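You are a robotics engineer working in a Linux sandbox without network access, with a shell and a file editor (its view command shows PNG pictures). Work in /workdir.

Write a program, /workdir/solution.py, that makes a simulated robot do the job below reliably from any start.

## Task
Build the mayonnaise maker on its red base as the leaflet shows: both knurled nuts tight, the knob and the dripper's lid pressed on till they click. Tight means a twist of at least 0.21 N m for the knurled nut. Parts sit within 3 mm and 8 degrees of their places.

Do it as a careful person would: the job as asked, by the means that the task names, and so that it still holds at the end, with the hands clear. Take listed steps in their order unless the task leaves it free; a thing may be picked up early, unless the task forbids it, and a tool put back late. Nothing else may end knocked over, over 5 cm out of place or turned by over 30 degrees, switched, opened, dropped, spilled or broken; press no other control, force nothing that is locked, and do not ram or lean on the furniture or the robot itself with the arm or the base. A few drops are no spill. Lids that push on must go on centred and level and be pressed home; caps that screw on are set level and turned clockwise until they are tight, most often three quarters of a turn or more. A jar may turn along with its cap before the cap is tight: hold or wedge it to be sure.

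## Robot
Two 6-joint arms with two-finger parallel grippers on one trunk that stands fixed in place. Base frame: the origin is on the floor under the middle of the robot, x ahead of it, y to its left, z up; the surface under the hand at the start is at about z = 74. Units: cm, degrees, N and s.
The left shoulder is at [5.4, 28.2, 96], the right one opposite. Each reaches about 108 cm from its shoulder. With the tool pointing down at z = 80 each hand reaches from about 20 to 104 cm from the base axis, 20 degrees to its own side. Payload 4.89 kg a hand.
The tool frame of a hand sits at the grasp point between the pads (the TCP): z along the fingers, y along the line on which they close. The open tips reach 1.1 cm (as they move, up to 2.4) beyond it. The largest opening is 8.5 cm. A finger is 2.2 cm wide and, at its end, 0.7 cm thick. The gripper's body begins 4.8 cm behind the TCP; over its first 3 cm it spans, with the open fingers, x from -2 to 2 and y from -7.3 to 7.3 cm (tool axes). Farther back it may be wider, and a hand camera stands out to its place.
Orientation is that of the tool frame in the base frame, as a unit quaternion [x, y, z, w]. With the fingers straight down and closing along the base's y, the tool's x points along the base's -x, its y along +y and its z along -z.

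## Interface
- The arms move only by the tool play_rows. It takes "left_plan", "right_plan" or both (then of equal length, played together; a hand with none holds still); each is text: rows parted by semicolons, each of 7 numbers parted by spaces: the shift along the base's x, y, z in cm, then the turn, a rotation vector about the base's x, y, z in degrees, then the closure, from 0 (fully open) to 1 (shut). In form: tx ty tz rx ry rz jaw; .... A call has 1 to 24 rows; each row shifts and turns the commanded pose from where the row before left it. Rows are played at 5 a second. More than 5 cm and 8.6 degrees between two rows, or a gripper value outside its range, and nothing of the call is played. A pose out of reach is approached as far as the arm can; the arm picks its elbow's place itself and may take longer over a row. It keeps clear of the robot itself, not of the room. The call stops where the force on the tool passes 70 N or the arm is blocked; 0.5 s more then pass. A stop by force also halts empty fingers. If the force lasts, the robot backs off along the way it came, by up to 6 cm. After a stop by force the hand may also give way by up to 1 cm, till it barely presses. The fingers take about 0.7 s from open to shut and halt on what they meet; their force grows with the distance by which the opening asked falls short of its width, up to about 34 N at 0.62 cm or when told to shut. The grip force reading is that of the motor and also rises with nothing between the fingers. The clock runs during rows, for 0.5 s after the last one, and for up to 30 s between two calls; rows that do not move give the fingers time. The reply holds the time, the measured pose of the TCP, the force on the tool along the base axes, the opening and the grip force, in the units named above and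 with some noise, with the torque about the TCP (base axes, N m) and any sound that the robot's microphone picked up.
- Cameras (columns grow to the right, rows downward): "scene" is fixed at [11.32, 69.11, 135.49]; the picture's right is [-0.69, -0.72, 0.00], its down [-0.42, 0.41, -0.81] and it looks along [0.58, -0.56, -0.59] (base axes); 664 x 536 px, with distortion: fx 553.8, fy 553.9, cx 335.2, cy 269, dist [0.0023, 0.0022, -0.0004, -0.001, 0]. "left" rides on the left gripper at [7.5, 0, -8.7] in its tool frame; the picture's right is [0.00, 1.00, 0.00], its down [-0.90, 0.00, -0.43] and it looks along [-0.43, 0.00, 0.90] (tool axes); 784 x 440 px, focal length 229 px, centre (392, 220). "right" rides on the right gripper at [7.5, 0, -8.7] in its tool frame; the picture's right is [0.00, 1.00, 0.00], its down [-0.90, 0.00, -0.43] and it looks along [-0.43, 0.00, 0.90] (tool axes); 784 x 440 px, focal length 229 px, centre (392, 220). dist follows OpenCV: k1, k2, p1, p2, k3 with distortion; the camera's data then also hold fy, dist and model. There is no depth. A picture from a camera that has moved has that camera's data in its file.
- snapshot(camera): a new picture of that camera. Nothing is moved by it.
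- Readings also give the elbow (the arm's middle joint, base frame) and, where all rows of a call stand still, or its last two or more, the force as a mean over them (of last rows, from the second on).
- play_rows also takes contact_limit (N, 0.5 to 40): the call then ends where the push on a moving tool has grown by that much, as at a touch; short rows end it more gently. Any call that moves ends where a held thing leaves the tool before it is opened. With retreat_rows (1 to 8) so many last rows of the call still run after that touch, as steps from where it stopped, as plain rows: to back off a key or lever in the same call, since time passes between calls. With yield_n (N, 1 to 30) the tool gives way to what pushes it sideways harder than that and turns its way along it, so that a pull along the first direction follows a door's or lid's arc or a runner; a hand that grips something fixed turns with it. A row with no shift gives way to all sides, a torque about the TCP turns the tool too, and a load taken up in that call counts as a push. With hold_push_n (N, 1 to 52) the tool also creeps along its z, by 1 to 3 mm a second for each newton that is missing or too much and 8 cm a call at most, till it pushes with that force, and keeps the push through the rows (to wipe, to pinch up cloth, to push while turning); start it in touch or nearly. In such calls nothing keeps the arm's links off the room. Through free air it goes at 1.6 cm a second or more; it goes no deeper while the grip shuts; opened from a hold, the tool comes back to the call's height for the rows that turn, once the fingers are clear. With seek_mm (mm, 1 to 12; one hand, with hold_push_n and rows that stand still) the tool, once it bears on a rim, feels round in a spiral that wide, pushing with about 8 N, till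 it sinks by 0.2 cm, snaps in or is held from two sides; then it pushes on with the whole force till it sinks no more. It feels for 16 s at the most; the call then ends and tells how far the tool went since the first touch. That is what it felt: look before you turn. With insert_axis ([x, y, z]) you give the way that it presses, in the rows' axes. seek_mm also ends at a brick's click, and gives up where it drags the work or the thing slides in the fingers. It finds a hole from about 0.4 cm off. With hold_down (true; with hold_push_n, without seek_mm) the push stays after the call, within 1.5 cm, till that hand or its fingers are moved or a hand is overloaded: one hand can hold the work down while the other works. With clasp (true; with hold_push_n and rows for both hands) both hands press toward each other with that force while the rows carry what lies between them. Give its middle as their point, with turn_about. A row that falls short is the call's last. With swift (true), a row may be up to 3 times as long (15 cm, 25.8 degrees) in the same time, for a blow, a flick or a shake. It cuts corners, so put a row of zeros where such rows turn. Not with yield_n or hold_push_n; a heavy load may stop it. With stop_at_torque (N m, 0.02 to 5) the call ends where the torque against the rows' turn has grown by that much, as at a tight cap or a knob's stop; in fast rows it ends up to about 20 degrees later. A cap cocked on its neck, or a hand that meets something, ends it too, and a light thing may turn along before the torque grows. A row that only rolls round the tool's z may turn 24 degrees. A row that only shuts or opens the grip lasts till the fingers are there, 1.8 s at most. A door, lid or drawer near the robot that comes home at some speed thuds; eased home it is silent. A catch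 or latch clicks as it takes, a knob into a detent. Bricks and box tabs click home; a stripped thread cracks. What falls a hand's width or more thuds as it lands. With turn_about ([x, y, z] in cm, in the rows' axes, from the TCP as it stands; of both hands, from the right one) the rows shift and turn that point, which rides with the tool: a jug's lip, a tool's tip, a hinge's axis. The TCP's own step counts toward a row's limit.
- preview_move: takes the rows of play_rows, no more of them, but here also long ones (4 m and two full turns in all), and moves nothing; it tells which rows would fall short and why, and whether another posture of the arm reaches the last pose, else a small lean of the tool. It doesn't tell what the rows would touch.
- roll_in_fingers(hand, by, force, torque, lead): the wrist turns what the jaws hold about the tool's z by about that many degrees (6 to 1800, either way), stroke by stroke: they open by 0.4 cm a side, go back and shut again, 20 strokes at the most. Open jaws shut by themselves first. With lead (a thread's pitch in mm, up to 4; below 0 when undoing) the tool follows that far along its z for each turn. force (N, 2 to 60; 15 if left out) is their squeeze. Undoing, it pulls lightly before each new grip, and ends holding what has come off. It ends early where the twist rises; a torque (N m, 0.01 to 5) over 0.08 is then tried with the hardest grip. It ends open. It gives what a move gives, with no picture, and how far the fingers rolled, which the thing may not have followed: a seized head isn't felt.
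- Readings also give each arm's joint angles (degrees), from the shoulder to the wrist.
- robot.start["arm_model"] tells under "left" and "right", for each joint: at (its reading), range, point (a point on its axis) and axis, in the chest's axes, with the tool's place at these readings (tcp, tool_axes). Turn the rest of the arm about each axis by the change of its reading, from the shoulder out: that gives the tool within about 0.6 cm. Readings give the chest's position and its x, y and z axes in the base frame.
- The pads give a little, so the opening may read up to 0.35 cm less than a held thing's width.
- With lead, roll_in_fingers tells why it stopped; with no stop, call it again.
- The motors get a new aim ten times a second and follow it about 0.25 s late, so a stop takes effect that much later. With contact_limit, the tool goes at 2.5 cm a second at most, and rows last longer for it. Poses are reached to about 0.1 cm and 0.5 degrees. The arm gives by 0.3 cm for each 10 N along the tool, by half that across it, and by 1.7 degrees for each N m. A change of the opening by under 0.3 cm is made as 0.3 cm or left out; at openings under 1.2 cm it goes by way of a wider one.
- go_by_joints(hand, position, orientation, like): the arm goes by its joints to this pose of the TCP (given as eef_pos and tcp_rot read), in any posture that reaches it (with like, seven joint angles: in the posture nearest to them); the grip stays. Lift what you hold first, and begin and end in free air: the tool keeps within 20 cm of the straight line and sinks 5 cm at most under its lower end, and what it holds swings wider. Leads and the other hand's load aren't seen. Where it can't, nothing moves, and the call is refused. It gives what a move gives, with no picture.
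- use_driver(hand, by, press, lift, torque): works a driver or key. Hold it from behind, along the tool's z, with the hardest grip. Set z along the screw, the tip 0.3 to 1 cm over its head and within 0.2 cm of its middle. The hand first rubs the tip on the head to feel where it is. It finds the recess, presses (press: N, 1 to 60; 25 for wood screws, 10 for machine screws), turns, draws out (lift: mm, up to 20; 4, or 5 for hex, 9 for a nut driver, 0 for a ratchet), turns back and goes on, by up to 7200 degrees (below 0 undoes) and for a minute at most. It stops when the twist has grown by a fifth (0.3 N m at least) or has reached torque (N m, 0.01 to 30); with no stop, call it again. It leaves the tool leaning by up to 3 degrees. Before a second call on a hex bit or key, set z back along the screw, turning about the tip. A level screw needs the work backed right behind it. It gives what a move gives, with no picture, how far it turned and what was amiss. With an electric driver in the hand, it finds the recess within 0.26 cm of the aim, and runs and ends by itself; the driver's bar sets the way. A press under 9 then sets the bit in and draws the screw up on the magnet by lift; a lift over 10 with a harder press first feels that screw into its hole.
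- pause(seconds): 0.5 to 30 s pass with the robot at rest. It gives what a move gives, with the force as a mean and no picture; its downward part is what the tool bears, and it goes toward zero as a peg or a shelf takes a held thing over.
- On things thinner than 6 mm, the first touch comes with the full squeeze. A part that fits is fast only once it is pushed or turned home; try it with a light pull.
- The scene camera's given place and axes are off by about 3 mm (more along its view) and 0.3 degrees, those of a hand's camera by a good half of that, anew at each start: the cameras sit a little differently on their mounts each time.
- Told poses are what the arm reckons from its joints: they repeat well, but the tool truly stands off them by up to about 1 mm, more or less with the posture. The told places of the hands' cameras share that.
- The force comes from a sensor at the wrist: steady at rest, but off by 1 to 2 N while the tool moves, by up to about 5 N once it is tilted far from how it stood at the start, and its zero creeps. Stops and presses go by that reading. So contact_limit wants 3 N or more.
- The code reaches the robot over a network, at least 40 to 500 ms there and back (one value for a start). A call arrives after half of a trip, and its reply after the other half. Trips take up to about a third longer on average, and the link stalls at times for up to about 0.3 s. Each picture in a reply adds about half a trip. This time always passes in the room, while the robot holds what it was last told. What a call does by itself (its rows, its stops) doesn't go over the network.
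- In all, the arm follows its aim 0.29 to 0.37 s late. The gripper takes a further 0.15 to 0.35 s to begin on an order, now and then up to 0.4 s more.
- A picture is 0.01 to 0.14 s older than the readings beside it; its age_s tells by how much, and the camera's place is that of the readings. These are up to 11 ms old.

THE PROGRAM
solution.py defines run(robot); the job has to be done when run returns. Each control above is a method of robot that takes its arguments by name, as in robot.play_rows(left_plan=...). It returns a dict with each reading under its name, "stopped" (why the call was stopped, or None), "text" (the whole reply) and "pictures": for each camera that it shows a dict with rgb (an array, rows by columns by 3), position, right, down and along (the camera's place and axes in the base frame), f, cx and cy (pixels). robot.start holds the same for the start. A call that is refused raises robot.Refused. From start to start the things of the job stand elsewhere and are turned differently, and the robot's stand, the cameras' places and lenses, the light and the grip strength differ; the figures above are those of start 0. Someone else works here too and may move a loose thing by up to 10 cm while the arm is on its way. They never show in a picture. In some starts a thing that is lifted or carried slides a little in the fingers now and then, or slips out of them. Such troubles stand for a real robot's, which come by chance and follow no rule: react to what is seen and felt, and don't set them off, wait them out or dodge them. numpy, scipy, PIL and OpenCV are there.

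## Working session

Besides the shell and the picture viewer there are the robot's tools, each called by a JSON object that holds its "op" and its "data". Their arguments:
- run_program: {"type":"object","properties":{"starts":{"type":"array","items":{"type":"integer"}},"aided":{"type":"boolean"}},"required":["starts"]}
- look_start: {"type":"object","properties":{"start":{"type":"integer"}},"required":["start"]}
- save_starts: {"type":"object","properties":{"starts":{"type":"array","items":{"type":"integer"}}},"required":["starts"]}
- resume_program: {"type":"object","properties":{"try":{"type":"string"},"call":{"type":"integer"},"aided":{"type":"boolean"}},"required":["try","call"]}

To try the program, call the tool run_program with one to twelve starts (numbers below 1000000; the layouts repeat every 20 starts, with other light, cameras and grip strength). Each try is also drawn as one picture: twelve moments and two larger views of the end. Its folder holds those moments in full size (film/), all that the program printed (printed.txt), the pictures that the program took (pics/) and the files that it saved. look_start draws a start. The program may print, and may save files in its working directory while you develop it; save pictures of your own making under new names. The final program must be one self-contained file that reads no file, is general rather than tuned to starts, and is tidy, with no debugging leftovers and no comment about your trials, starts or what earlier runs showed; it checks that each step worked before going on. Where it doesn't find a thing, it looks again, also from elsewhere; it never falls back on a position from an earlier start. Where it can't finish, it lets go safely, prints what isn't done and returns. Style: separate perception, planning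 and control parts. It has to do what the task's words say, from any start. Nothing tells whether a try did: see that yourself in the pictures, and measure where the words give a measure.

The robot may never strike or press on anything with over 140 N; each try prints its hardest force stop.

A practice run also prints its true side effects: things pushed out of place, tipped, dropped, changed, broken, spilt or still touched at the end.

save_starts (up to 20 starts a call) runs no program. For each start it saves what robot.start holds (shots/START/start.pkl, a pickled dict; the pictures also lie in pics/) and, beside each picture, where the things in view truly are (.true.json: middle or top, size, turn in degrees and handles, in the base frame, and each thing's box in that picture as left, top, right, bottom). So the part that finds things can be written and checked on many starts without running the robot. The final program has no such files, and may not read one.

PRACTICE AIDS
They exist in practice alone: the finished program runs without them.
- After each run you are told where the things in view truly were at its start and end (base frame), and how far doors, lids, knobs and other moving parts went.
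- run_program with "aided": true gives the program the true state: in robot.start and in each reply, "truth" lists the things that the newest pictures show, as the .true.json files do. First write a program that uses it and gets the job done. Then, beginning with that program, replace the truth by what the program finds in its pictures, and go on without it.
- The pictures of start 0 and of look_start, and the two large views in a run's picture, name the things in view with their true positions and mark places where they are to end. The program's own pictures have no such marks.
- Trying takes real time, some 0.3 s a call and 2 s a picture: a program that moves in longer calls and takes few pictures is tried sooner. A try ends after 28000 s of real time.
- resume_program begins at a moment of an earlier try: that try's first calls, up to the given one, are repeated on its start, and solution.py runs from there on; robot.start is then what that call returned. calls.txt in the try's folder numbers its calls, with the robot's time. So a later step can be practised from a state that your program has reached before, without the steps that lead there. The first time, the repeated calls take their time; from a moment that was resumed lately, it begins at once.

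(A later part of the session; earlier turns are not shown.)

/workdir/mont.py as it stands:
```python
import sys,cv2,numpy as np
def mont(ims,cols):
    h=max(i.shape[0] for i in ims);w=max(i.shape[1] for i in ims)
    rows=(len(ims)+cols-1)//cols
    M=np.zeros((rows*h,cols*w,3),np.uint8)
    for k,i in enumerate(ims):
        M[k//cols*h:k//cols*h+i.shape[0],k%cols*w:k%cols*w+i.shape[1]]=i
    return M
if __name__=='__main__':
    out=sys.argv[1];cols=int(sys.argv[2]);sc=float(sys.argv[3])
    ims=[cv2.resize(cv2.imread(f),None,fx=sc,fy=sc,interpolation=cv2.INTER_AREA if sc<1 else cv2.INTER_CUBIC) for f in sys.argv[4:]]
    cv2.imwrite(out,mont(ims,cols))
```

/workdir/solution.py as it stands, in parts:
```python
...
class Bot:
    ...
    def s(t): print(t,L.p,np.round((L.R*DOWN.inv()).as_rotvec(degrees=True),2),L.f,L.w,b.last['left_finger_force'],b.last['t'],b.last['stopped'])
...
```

```bash
cd /workdir; cat > lib1.py <<'E'
import numpy as np, pickle, os, json
from scipy.spatial.transform import Rotation as Rot
np.set_printoptions(suppress=True,linewidth=200,precision=3)
DOWN=Rot.from_quat([0,1,0,0])
CAM=np.array([7.5,0,-8.7])
def ori(yaw=0,pitch=0,roll=0):
    return Rot.from_euler('z',yaw,degrees=True)*Rot.from_euler('y',-pitch,degrees=True)*Rot.from_euler('x',roll,degrees=True)*DOWN
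def tip(w): return np.interp(w,[0,.9,1.73,2.52,3.44,5.12,6.84,8.52],[2.38,2.41,2.40,2.37,2.28,2.04,1.65,1.05])
class Arm:
    def __init__(s,bot,name): s.b=bot;s.n=name;s.jaw=float(np.clip(1-s.w/8.5,0,1));s.sync()
    def sync(s): s.cp=s.p;s.cR=s.R
    @property
    def p(s): return np.array(s.b.last[s.n+'_eef_pos'],float)
    @property
    def R(s): return Rot.from_quat(s.b.last[s.n+'_tcp_rot'])
    @property
    def f(s): return np.array(s.b.last[s.n+'_contact_force'],float)
    @property
    def tq(s): return np.array(s.b.last[s.n+'_wrist_torque'],float)
    @property
    def w(s): return s.b.last[s.n+'_width']
    def rows(s,rows,**k):
        for i in range(0,len(rows),24):
            t=';'.join(' '.join('%.4f'%x for x in r) for r in rows[i:i+24])
            r=s.b.call('play_rows',**{s.n+'_plan':t},**k)
            if r['stopped'] or 'hold_push_n' in k or 'yield_n' in k: s.sync();break
            for q in rows[i:i+24]:
                s.cp=s.cp+q[:3];s.cR=Rot.from_rotvec(q[3:6],degrees=True)*s.cR
        return r
    def go(s,p=None,R=None,jaw=None,step=4.0,rstep=8.0,still=1,**k):
        if jaw is not None: s.jaw=jaw
        d=np.zeros(3) if p is None else np.array(p,float)-s.cp
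        w=np.zeros(3) if R is None else (R*s.cR.inv()).as_rotvec(degrees=True)
        n=int(max(1,np.ceil(np.linalg.norm(d)/step),np.ceil(np.linalg.norm(w)/rstep)))
        r=s.rows([[*(d/n),*(w/n),s.jaw]]*n+[[0]*6+[s.jaw]]*still,**k)
        for i in range(3):
            if np.linalg.norm(s.cp-s.p)<.2: break
            print('lag',s.cp-s.p,r['text'].split('\n')[-1])
            s.rows([[0]*6+[s.jaw]]*2)
        return r
    def by(s,d,**k): return s.go(s.cp+np.array(d,float),**k)
    def grip(s,width,n=1):
        s.jaw=float(np.clip(1-width/8.5,0,1))
        return s.rows([[0]*6+[s.jaw]]*n)
    def snap(s,tag=''):
        r=s.b.call('snapshot',camera=s.n);p=r['pictures'][s.n]
        s.b.log.append(dict(tag=tag,hand=s.n,pic={k:v for k,v in p.items()},p=s.p,q=s.R.as_quat(),w=s.w,truth=r.get('truth')))
        return p
    def camto(s,c,yaw=0,pitch=0,roll=0,**k):
        R=ori(yaw,pitch,roll);return s.go(np.array(c,float)-R.apply(CAM),R,**k)
    def say(s,t=''):
        print(t,s.n,'p',np.round(s.p,2),'rv',np.round((s.R*DOWN.inv()).as_rotvec(degrees=True),2),'f',s.f,'tq',s.tq,'w',s.w,s.b.last[s.n+'_finger_force'],'stop',(s.b.last['stopped'] or '')[:60],s.b.last['text'].split('chest axes')[-1].split('\n',1)[-1][:300] if s.b.last['text'].split('chest axes')[-1].count('\n') else '')
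class Bot:
    def __init__(s,robot):
        s.r=robot;s.last=dict(robot.start);s.L=Arm(s,'left');s.R=Arm(s,'right');s.log=[]
    def call(s,name,**k):
        r=getattr(s.r,name)(**k)
        s.last.update(r)
        return r
    def save(s): pickle.dump(s.log,open('log.pkl','wb'))
E
cat lib1.py > solution.py; cat >> solution.py <<'E'
def run(robot):
    b=Bot(robot);L=b.L;R=b.R
    T={}
    def upd():
        for t in b.last['truth']:
            l=T.setdefault(t['name'],[])
            for i,o in enumerate(l):
                if np.linalg.norm(np.subtract(o['centre'],t['centre']))<3 or t['name'] not in('geared beater','tall pillar','short spacer'):
                    if o['centre']!=t['centre']: print('MOVED',o,t,b.last['t'])
                    l[i]=t;break
            else: l.append(t)
    upd()
    def shot(A,tag,c,*a):
        A.camto(c,*a,still=2);A.snap(tag);upd()
    def at(n,i=0): return np.array(T[n][i]['centre'][:2])
    def calib(A):
        c=at('mixer base');y=T['mixer base'][0]['yaw']+90
        for i,(z,a) in enumerate(((102,(y,0,0)),(102,(y+80,0,0)),(102,(y-80,0,0)),(106,(y,-25,0)),(104,(y,0,20)),(104,(y,0,-20)),(118,(y,0,0)))):
            if i==2: A.camto([*c,102],y)
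            shot(A,'cal%d'%i,[*c,z],*a)
    R.go([50,-35,105],ori())
    shot(L,'survey0',[48,32,112]);shot(L,'survey1',[68,25,112])
    calib(L)
    shot(L,'bridge',[*at('top bridge'),103],T['top bridge'][0]['yaw'])
    shot(L,'lid',[*at('dripper lid'),103])
    shot(L,'bowl',[*at('mixing bowl'),103])
    shot(L,'deck',[*at('gear deck'),103])
    shot(L,'deck1',[*at('gear deck'),90],T['gear deck'][0]['yaw']+90)
    L.go([50,42,105],ori())
    shot(R,'survey0',[46,-8,112]);shot(R,'survey1',[72,-8,112])
    calib(R)
    for n in ('geared beater','oil dripper','tall pillar','short spacer','knurled nut','drive gear','crank arm','crank knob'):
        shot(R,n,[*at(n),103])
    for n,z in (('crank knob',81),('crank arm',80),('drive gear',83),('knurled nut',87),('tall pillar',87),('geared beater',91)):
        R.go([*R.cp[:2],94]);R.go([*at(n),94]);R.go([*at(n),z],ori(),still=2);R.snap(n+' near');upd()
    b.log.append(dict(tag='truth',T=T));b.save()
E
cat > last.sh <<'E'
ls -d /workdir/runs/* | sort -V | tail -${1:-1}
E
chmod +x last.sh
```

```text
(no output)
```

{"op": "run_program", "data": {"starts": [0,2,5,9], "aided": true}}

```text
start 0: the program ran to its end; ended at 221 s after 180 calls; force stops 0; side effects: none; picture: runs/006_start0/film.png
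truly, at the start (base frame, cm): mixer base middle [64.6, 10.6, 82.3], turned -91.0 degrees; mixing bowl middle [75.2, 40.8, 78.1], turned -82.0 degrees; gear deck middle [55.6, 37.9, 75.0], turned -68.0 degrees; geared beater middle [89.8, -4.8, 80.8], turned -121.0 degrees; geared beater middle [86.7, -9.9, 80.8], turned -121.0 degrees; drive gear middle [47.2, -2.9, 76.5], turned -61.0 degrees; top bridge middle [78.8, 13.0, 74.5], turned -93.0 degrees; crank arm middle [55.5, -9.9, 75.2], turned -56.0 degrees; oil dripper middle [83.9, -14.6, 85.3], turned -121.0 degrees; tall pillar middle [70.6, -16.5, 79.4], turned -105.0 degrees; short spacer middle [73.2, -6.9, 76.4], turned -105.0 degrees; tall pillar middle [69.2, -21.3, 79.4], turned -105.0 degrees; short spacer middle [71.9, -11.7, 76.4], turned -105.0 degrees; crank knob middle [45.6, -14.4, 75.6], turned -66.0 degrees; dripper lid middle [68.9, 27.9, 74.9], turned -78.0 degrees; knurled nut middle [67.7, -8.0, 76.0], turned -105.0 degrees
truly, at the end (base frame, cm): mixer base middle [64.6, 10.6, 82.3], turned -91.0 degrees; mixing bowl middle [75.2, 40.8, 78.1], turned -82.0 degrees; gear deck middle [55.6, 37.9, 75.0], turned -68.0 degrees; geared beater middle [89.8, -4.8, 80.8], turned -121.0 degrees; geared beater middle [86.7, -9.9, 80.8], turned -121.0 degrees; drive gear middle [47.2, -2.9, 76.5], turned -61.0 degrees; top bridge middle [78.8, 13.0, 74.5], turned -93.0 degrees; crank arm middle [55.5, -9.9, 75.2], turned -56.0 degrees; oil dripper middle [83.9, -14.6, 85.3], turned -121.0 degrees; tall pillar middle [70.6, -16.5, 79.4], turned -105.0 degrees; short spacer middle [73.2, -6.9, 76.4], turned -105.0 degrees; tall pillar middle [69.2, -21.3, 79.4], turned -105.0 degrees; short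 spacer middle [71.9, -11.7, 76.4], turned -105.0 degrees; crank knob middle [45.6, -14.4, 75.6], turned -66.0 degrees; dripper lid middle [68.9, 27.9, 74.9], turned -78.0 degrees; knurled nut middle [67.7, -8.0, 76.0], turned -105.0 degrees

lag [ 21.79 -12.59 -12.63] chest axes: [[1.0, 0.0, 0.0], [0.0, 1.0, 0.0], [0.0, 0.0, 1.0]]
lag [ 21.8  -12.58 -12.62] chest axes: [[1.0, 0.0, 0.0], [0.0, 1.0, 0.0], [0.0, 0.0, 1.0]]
lag [ 21.8  -12.58 -12.62] chest axes: [[1.0, 0.0, 0.0], [0.0, 1.0, 0.0], [0.0, 0.0, 1.0]]
lag [ 21.77 -12.59 -12.61] chest axes: [[1.0, 0.0, 0.0], [0.0, 1.0, 0.0], [0.0, 0.0, 1.0]]
lag [ 21.79 -12.6  -12.62] chest axes: [[1.0, 0.0, 0.0], [0.0, 1.0, 0.0], [0.0, 0.0, 1.0]]
lag [ 21.79 -12.6  -12.62] chest axes: [[1.0, 0.0, 0.0], [0.0, 1.0, 0.0], [0.0, 0.0, 1.0]]
lag [ 21.8  -12.58 -12.62] chest axes: [[1.0, 0.0, 0.0], [0.0, 1.0, 0.0], [0.0, 0.0, 1.0]]
lag [ 21.8  -12.58 -12.63] chest axes: [[1.0, 0.0, 0.0], [0.0, 1.0, 0.0], [0.0, 0.0, 1.0]]
lag [ 21.8  -12.58 -12.63] chest axes: [[1.0, 0.0, 0.0], [0.0, 1.0, 0.0], [0.0, 0.0, 1.0]]
lag [ 21.78 -12.6  -12.61] chest axes: [[1.0, 0.0, 0.0], [0.0, 1.0, 0.0], [0.0, 0.0, 1.0]]
lag [ 21.78 -12.6  -12.59] chest axes: [[1.0, 0.0, 0.0], [0.0, 1.0, 0.0], [0.0, 0.0, 1.0]]
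lag [ 21.78 -12.6  -12.6 ] chest axes: [[1.0, 0.0, 0.0], [0.0, 1.0, 0.0], [0.0, 0.0, 1.0]]
lag [ 21.77 -12.55 -12.61] chest axes: [[1.0, 0.0, 0.0], [0.0, 1.0, 0.0], [0.0, 0.0, 1.0]]
lag [ 21.78 -12.57 -12.61] chest axes: [[1.0, 0.0, 0.0], [0.0, 1.0, 0.0], [0.0, 0.0, 1.0]]
lag [ 21.78 -12.57 -12.61] chest axes: [[1.0, 0.0, 0.0], [0.0, 1.0, 0.0], [0.0, 0.0, 1.0]]
lag [ 21.74 -12.58 -12.63] chest axes: [[1.0, 0.0, 0.0], [0.0, 1.0, 0.0], [0.0, 0.0, 1.0]]
lag [ 21.75 -12.58 -12.64] chest axes: [[1.0, 0.0, 0.0], [0.0, 1.0, 0.0], [0.0, 0.0, 1.0]]
lag [ 21.75 -12.58 -12.64] chest axes: [[1.0, 0.0, 0.0], [0.0, 1.0, 0.0], [0.0, 0.0, 1.0]]
lag [ 21.77 -12.57 -12.62] chest axes: [[1.0, 0.0, 0.0], [0.0, 1.0, 0.0], [0.0, 0.0, 1.0]]
lag [ 21.77 -12.57 -12.61] chest axes: [[1.0, 0.0, 0.0], [0.0, 1.0, 0.0], [0.0, 0.0, 1.0]]
lag [ 21.77 -12.57 -12.61] chest axes: [[1.0, 0.0, 0.0], [0.0, 1.0, 0.0], [0.0, 0.0, 1.0]]
lag [ 21.79 -12.64 -12.56] chest axes: [[1.0, 0.0001, 0.0001], [-0.0001, 1.0, 0.0], [-0.0001, 0.0, 1.0]]
lag [ 21.78 -12.63 -12.57] chest axes: [[1.0, 0.0001, 0.0001], [-0.0001, 1.0, 0.0], [-0.0001, 0.0, 1.0]]
lag [ 21.78 -12.63 -12.57] chest axes: [[1.0, 0.0001, 0.0001], [-0.0001, 1.0, 0.0], [-0.0001, 0.0, 1.0]]
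lag [ 21.81 -12.64 -12.67] chest axes: [[1.0, 0.0, 0.0], [0.0, 1.0, 0.0], [0.0, 0.0, 1.0]]
lag [ 21.81 -12.63 -12.67] chest axes: [[1.0, 0.0, 0.0], [0.0, 1.0, 0.0], [0.0, 0.0, 1.0]]
lag [ 21.81 -12.63 -12.67] chest axes: [[1.0, 0.0, 0.0], [0.0, 1.0, 0.0], [0.0, 0.0, 1.0]]

start 2: the program ran to its end; ended at 239 s after 180 calls; force stops 0; side effects: none; picture: runs/006_start2/film.png
truly, at the start (base frame, cm): mixer base middle [66.2, 11.0, 82.3], turned -91.0 degrees; mixing bowl middle [74.6, 41.3, 78.1], turned -76.0 degrees; gear deck middle [50.1, 35.6, 75.0], turned -123.0 degrees; geared beater middle [92.3, -5.4, 80.8], turned -121.0 degrees; geared beater middle [89.3, -10.5, 80.8], turned -121.0 degrees; drive gear middle [50.7, -1.9, 76.5], turned -70.0 degrees; top bridge middle [79.3, 11.4, 74.5], turned -92.0 degrees; crank arm middle [52.0, -15.3, 75.2], turned -97.0 degrees; oil dripper middle [86.5, -15.3, 85.3], turned -121.0 degrees; tall pillar middle [71.9, -14.4, 79.4], turned -86.0 degrees; short spacer middle [71.2, -4.4, 76.4], turned -86.0 degrees; tall pillar middle [72.3, -19.4, 79.4], turned -86.0 degrees; short spacer middle [71.5, -9.4, 76.4], turned -86.0 degrees; crank knob middle [59.2, -11.7, 75.6], turned -75.0 degrees; dripper lid middle [78.8, 26.4, 74.9], turned -82.0 degrees; knurled nut middle [66.4, -7.3, 76.0], turned -86.0 degrees
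truly, at the end (base frame, cm): mixer base middle [66.2, 11.0, 82.3], turned -91.0 degrees; mixing bowl middle [74.6, 41.3, 78.1], turned -76.0 degrees; gear deck middle [44.8, 43.3, 75.0], turned -120.0 degrees; geared beater middle [92.3, -5.4, 80.8], turned -121.0 degrees; geared beater middle [89.3, -10.5, 80.8], turned -121.0 degrees; drive gear middle [50.7, -1.9, 76.5], turned -70.0 degrees; top bridge middle [79.3, 11.4, 74.5], turned -92.0 degrees; crank arm middle [52.0, -15.3, 75.2], turned -97.0 degrees; oil dripper middle [86.5, -15.3, 85.3], turned -121.0 degrees; tall pillar middle [71.9, -14.4, 79.4], turned -86.0 degrees; short spacer middle [71.2, -4.4, 76.4], turned -86.0 degrees; tall pillar middle [72.3, -19.4, 79.4], turned -86.0 degrees; short spacer middle [71.5, -9.4, 76.4], turned -86.0 degrees; crank knob middle [59.2, -11.7, 75.6], turned -75.0 degrees; dripper lid middle [78.8, 26.4, 74.9], turned -82.0 degrees; knurled nut middle [66.4, -7.3, 76.0], turned -86.0 degrees
8]} 206.2
lag [ 22.34 -12.55 -12.18] chest axes: [[1.0, 0.0, 0.0], [0.0, 1.0, 0.0], [0.0, 0.0, 1.0]]
lag [ 22.34 -12.55 -12.16] chest axes: [[1.0, 0.0, 0.0], [0.0, 1.0, 0.0], [0.0, 0.0, 1.0]]
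lag [ 22.34 -12.55 -12.16] chest axes: [[1.0, 0.0, 0.0], [0.0, 1.0, 0.0], [0.0, 0.0, 1.0]]
lag [ 22.33 -12.56 -12.18] chest axes: [[1.0, 0.0, 0.0], [0.0, 1.0, 0.0], [0.0, 0.0, 1.0]]
lag [ 22.34 -12.56 -12.19] chest axes: [[1.0, 0.0, 0.0], [0.0, 1.0, 0.0], [0.0, 0.0, 1.0]]
lag [ 22.34 -12.56 -12.18] chest axes: [[1.0, 0.0, 0.0], [0.0, 1.0, 0.0], [0.0, 0.0, 1.0]]
lag [ 22.34 -12.54 -12.23] chest axes: [[1.0, 0.0, 0.0], [0.0, 1.0, 0.0], [0.0, 0.0, 1.0]]
lag [ 22.33 -12.55 -12.25] chest axes: [[1.0, 0.0, 0.0], [0.0, 1.0, 0.0], [0.0, 0.0, 1.0]]
lag [ 22.33 -12.55 -12.25] chest axes: [[1.0, 0.0, 0.0], [0.0, 1.0, 0.0], [0.0, 0.0, 1.0]]
MOVED {'name': 'knurled nut', 'centre': [67.0, -15.3, 76.0], 'size': [2.8, 2.8, 1.6], 'yaw': -86.0, 'tilt': 0, 'foot_top_z': [75.2, 76.8]} {'name': 'knurled nut', 'centre': [66.4, -7.3, 76.0], 'size': [2.8, 2.8, 1.6], 'yaw': -86.0, 'tilt': 0, 'foot_top_z': [75.2, 76.8]} 222.2
MOVED {'name': 'knurled nut', 'centre': [66.4, -7.3, 76.0], 'size': [2.8, 2.8, 1.6], 'yaw': -86.0, 'tilt': 0, 'foot_top_z': [75.2, 76.8]} {'name': 'knurled nut', 'centre': [67.0, -15.3, 76.0], 'size': [2.8, 2.8, 1.6], 'yaw': -86.0, 'tilt': 0, 'foot_top_z': [75.2, 76.8]} 222.2
lag [ 22.3  -12.56 -12.19] chest axes: [[1.0, 0.0, 0.0], [0.0, 1.0, 0.0], [0.0, 0.0, 1.0]]
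lag [ 22.3  -12.56 -12.18] chest axes: [[1.0, 0.0, 0.0], [0.0, 1.0, 0.0], [0.0, 0.0, 1.0]]
lag [ 22.3  -12.56 -12.18] chest axes: [[1.0, 0.0, 0.0], [0.0, 1.0, 0.0], [0.0, 0.0, 1.0]]
lag [ 22.29 -12.58 -12.16] chest axes: [[1.0, 0.0001, 0.0], [-0.0001, 1.0, 0.0], [0.0, 0.0, 1.0]]
lag [ 22.28 -12.58 -12.17] chest axes: [[1.0, 0.0001, 0.0], [-0.0001, 1.0, 0.0], [0.0, 0.0, 1.0]]
lag [ 22.28 -12.58 -12.16] chest axes: [[1.0, 0.0001, 0.0], [-0.0001, 1.0, 0.0], [0.0, 0.0, 1.0]]
lag [ 22.29 -12.55 -12.2 ] chest axes: [[1.0, 0.0, 0.0], [0.0, 1.0, 0.0], [0.0, 0.0, 1.0]]
lag [ 22.3  -12.55 -12.2 ] chest axes: [[1.0, 0.0, 0.0], [0.0, 1.0, 0.0], [0.0, 0.0, 1.0]]
lag [ 22.3  -12.55 -12.2 ] chest axes: [[1.0, 0.0, 0.0], [0.0, 1.0, 0.0], [0.0, 0.0, 1.0]]
MOVED {'name': 'knurled nut', 'centre': [67.0, -15.3, 76.0], 'size': [2.8, 2.8, 1.6], 'yaw': -86.0, 'tilt': 0, 'foot_top_z': [75.2, 76.8]} {'name': 'knurled nut', 'centre': [66.4, -7.3, 76.0], 'size': [2.8, 2.8, 1.6], 'yaw': -86.0, 'tilt': 0, 'foot_top_z': [75.2, 76.8]} 238.6

start 5: the program ran to its end; ended at 155 s after 90 calls; force stops 0; side effects: none; picture: runs/006_start5/film.png
truly, at the start (base frame, cm): mixer base middle [60.5, 13.8, 82.3], turned -92.0 degrees; mixing bowl middle [75.7, 41.6, 78.1], turned -76.0 degrees; gear deck middle [55.8, 37.8, 75.0], turned -112.0 degrees; geared beater middle [78.4, -8.8, 80.8], turned -73.0 degrees; geared beater middle [80.2, -14.6, 80.8], turned -73.0 degrees; drive gear middle [47.2, -2.4, 76.5], turned -78.0 degrees; top bridge middle [76.6, 8.6, 74.5], turned -102.0 degrees; crank arm middle [49.7, -12.1, 75.2], turned -105.0 degrees; oil dripper middle [81.8, -19.8, 85.3], turned -73.0 degrees; tall pillar middle [69.1, -16.8, 79.4], turned -92.0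 degrees; short spacer middle [69.4, -6.8, 76.4], turned -92.0 degrees; tall pillar middle [68.9, -21.8, 79.4], turned -92.0 degrees; short spacer middle [69.2, -11.8, 76.4], turned -92.0 degrees; crank knob middle [50.7, -20.6, 75.6], turned -112.0 degrees; dripper lid middle [70.5, 28.4, 74.9], turned -58.0 degrees; knurled nut middle [64.3, -9.2, 76.0], turned -92.0 degrees
truly, at the end (base frame, cm): mixer base middle [60.5, 13.8, 82.3], turned -92.0 degrees; mixing bowl middle [75.7, 41.6, 78.1], turned -76.0 degrees; gear deck middle [55.8, 37.8, 75.0], turned -112.0 degrees; geared beater middle [78.4, -8.8, 80.8], turned -73.0 degrees; geared beater middle [80.2, -14.6, 80.8], turned -73.0 degrees; drive gear middle [47.2, -2.4, 76.5], turned -78.0 degrees; top bridge middle [76.6, 8.6, 74.5], turned -102.0 degrees; crank arm middle [49.7, -12.1, 75.2], turned -105.0 degrees; oil dripper middle [81.8, -19.8, 85.3], turned -73.0 degrees; tall pillar middle [69.1, -16.8, 79.4], turned -92.0 degrees; short spacer middle [69.4, -6.8, 76.4], turned -92.0 degrees; tall pillar middle [68.9, -21.8, 79.4], turned -92.0 degrees; short spacer middle [69.2, -11.8, 76.4], turned -92.0 degrees; crank knob middle [50.7, -20.6, 75.6], turned -112.0 degrees; dripper lid middle [70.5, 28.4, 74.9], turned -58.0 degrees; knurled nut middle [64.3, -9.2, 76.0], turned -92.0 degrees

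start 9: the program ran to its end; ended at 149 s after 90 calls; force stops 0; side effects: none; picture: runs/006_start9/film.png
truly, at the start (base frame, cm): mixer base middle [62.1, 10.8, 82.3], turned -90.0 degrees; mixing bowl middle [75.2, 38.2, 78.1], turned -98.0 degrees; gear deck middle [55.2, 37.1, 75.0], turned -80.0 degrees; geared beater middle [76.9, -8.3, 80.8], turned -87.0 degrees; geared beater middle [77.3, -14.3, 80.8], turned -87.0 degrees; drive gear middle [46.5, 6.1, 76.5], turned -107.0 degrees; top bridge middle [76.8, 14.3, 74.5], turned -72.0 degrees; crank arm middle [58.3, -12.8, 75.2], turned -61.0 degrees; oil dripper middle [77.6, -19.8, 85.3], turned -87.0 degrees; tall pillar middle [69.8, -15.0, 79.4], turned -90.0 degrees; short spacer middle [69.8, -5.0, 76.4], turned -90.0 degrees; tall pillar middle [69.8, -20.0, 79.4], turned -90.0 degrees; short spacer middle [69.8, -10.0, 76.4], turned -90.0 degrees; crank knob middle [51.9, -25.0, 75.6], turned -123.0 degrees; dripper lid middle [73.7, 28.4, 74.9], turned -85.0 degrees; knurled nut middle [64.8, -7.5, 76.0], turned -90.0 degrees
truly, at the end (base frame, cm): mixer base middle [62.1, 10.8, 82.3], turned -90.0 degrees; mixing bowl middle [75.2, 38.2, 78.1], turned -98.0 degrees; gear deck middle [55.2, 37.1, 75.0], turned -80.0 degrees; geared beater middle [76.9, -8.3, 80.8], turned -87.0 degrees; geared beater middle [77.3, -14.3, 80.8], turned -87.0 degrees; drive gear middle [46.5, 6.1, 76.5], turned -107.0 degrees; top bridge middle [76.8, 14.3, 74.5], turned -72.0 degrees; crank arm middle [58.3, -12.8, 75.2], turned -61.0 degrees; oil dripper middle [77.6, -19.8, 85.3], turned -87.0 degrees; tall pillar middle [69.8, -15.0, 79.4], turned -90.0 degrees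; short spacer middle [69.8, -5.0, 76.4], turned -90.0 degrees; tall pillar middle [69.8, -20.0, 79.4], turned -90.0 degrees; short spacer middle [69.8, -10.0, 76.4], turned -90.0 degrees; crank knob middle [51.9, -25.0, 75.6], turned -123.0 degrees; dripper lid middle [73.7, 28.4, 74.9], turned -85.0 degrees; knurled nut middle [64.8, -7.5, 76.0], turned -90.0 degrees
```

```bash
cd /workdir; grep -h MOVED runs/006_start2/printed.txt | grep -v nut | cut -c1-400; grep -v lag runs/006_start2/printed.txt | grep -v MOVED | head; grep -n snapshot runs/006_start2/calls.txt | head -16 | tr '\n' ';'; df -h /workdir | tail -1; du -sh runs/006_start2
python3 - <<'E'
import pickle,cv2,numpy as np
from mont import mont
ims=[]
for s in (0,2,5,9):
    L=pickle.load(open(f'runs/006_start{s}/log.pkl','rb'))
    for e in L:
        if e['tag'] in('survey0',) or (e['tag']=='cal0' and e['hand']=='right' and 0): ims.append(e['pic']['rgb'][...,::-1])
cv2.imwrite('v/a.png',mont(ims,2))
E
```

```text
MOVED {'name': 'gear deck', 'centre': [50.1, 35.6, 75.0], 'size': [20.0, 11.2, 2.1], 'yaw': -123.0, 'tilt': 0, 'foot_top_z': [74.0, 76.1]} {'name': 'gear deck', 'centre': [44.8, 43.3, 75.0], 'size': [20.0, 11.2, 2.1], 'yaw': -120.0, 'tilt': 0, 'foot_top_z': [74.0, 76.1]} 45.8
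3:3 4.0 s snapshot;5:5 6.7 s snapshot;7:7 9.1 s snapshot;9:9 12.8 s snapshot;12:12 19.7 s snapshot;14:14 23.4 s snapshot;16:16 25.7 s snapshot;18:18 28.4 s snapshot;20:20 30.6 s snapshot;22:22 34.5 s snapshot;24:24 38.4 s snapshot;26:26 40.6 s snapshot;28:28 43.5 s snapshot;30:30 46.0 s snapshot;33:33 51.3 s snapshot;35:35 54.2 s snapshot;/dev/vda        252G  1.7G   80G   3% /
55M	runs/006_start2
```

View /workdir/v/a.png

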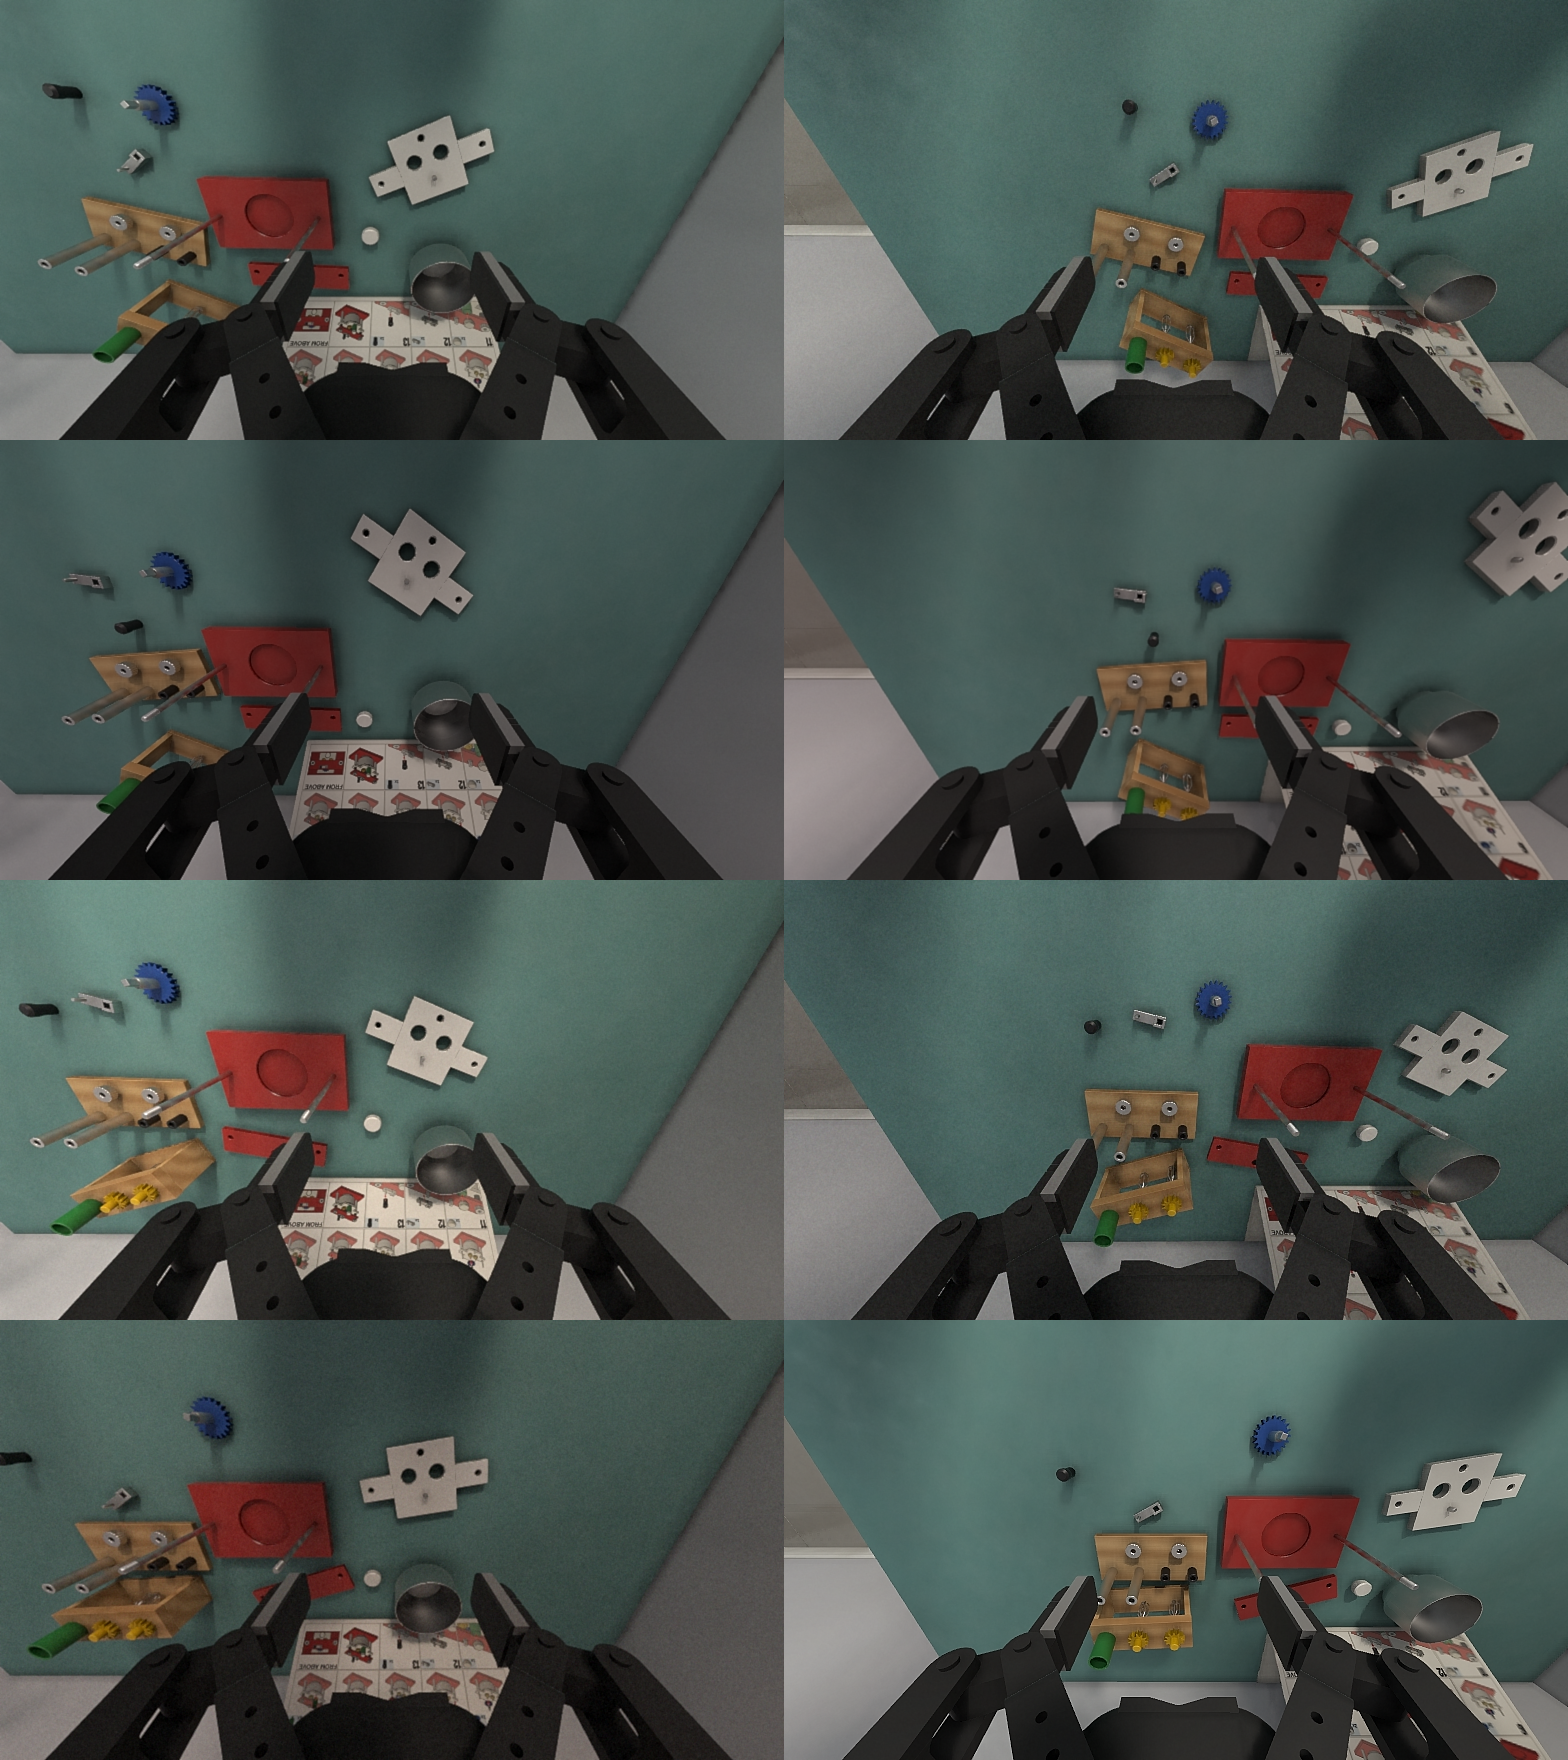

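```bash
cd /workdir; python3 - <<'E'
import pickle,numpy as np
from scipy.spatial.transform import Rotation as Rot
np.set_printoptions(suppress=True,precision=3,linewidth=200)
for s in (0,2,5,9):
    L=pickle.load(open(f'runs/006_start{s}/log.pkl','rb'))
    for h in('left','right'):
        o=[]
        for e in L:
            if e.get('hand')!=h: continue
            R=Rot.from_quat(e['q']);p=e['pic']
            A=np.array([p['right'],p['down'],p['along']]).T
            o.append([*R.inv().apply(p['position']-e['p']),*(R.inv()*Rot.from_matrix(A)*Rot.from_matrix(np.array([[0,1,0],[-.9026,0,-.4305],[-.4305,0,.9026]]).T).inv()).as_rotvec(degrees=True)])
        print(s,h,np.mean(o,0),np.std(o,0))
E
python3 - <<'E'
import pickle,cv2,numpy as np,sys
sys.path.insert(0,'/workdir')
from mont import mont
ims=[]
L=pickle.load(open(f'/workdir/runs/005_start0/log.pkl','rb')) if 0 else None
import glob
fs=sorted(glob.glob('/workdir/runs/005_start0/pics/*left.png'))[1:]
for f in [fs[i] for i in (0,2,3,5)]:
    im=cv2.imread(f)[200:,:]
    im=(255*(im/255.)**.55).astype(np.uint8)
    im=cv2.resize(im,None,fx=2,fy=2,interpolation=cv2.INTER_CUBIC)
    for x in range(0,784,50): cv2.putText(im,str(x),(2*x,12),0,.4,(0,255,255));cv2.line(im,(2*x,0),(2*x,480),(0,200,200),1)
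    for y in range(200,440,50): cv2.putText(im,str(y),(0,2*(y-200)),0,.4,(0,255,255));cv2.line(im,(0,2*(y-200)),(1568,2*(y-200)),(0,200,200),1)
    ims.append(im)
cv2.imwrite('/workdir/v/a.png',mont(ims,1))
E
```

```text
0 left [ 7.426 -0.019 -8.572 -0.042  0.02  -0.085] [0.031 0.053 0.02  0.034 0.04  0.05 ]
0 right [ 7.409 -0.006 -8.698 -0.039 -0.003 -0.069] [0.026 0.041 0.018 0.026 0.027 0.05 ]
2 left [ 7.432  0.027 -8.583  0.035  0.008 -0.041] [0.044 0.055 0.019 0.054 0.046 0.041]
2 right [ 7.429  0.038 -8.7    0.031 -0.044 -0.083] [0.031 0.035 0.024 0.029 0.047 0.036]
5 left [ 7.536 -0.087 -8.531 -0.03  -0.032 -0.041] [0.06  0.047 0.024 0.033 0.031 0.061]
5 right [ 7.555 -0.119 -8.699  0.004 -0.047 -0.047] [0.043 0.038 0.022 0.022 0.035 0.035]
9 left [ 7.428 -0.063 -8.533  0.016 -0.074  0.003] [0.049 0.061 0.029 0.059 0.058 0.04 ]
9 right [ 7.412 -0.086 -8.703 -0.013 -0.097  0.004] [0.043 0.045 0.015 0.045 0.039 0.07 ]
```

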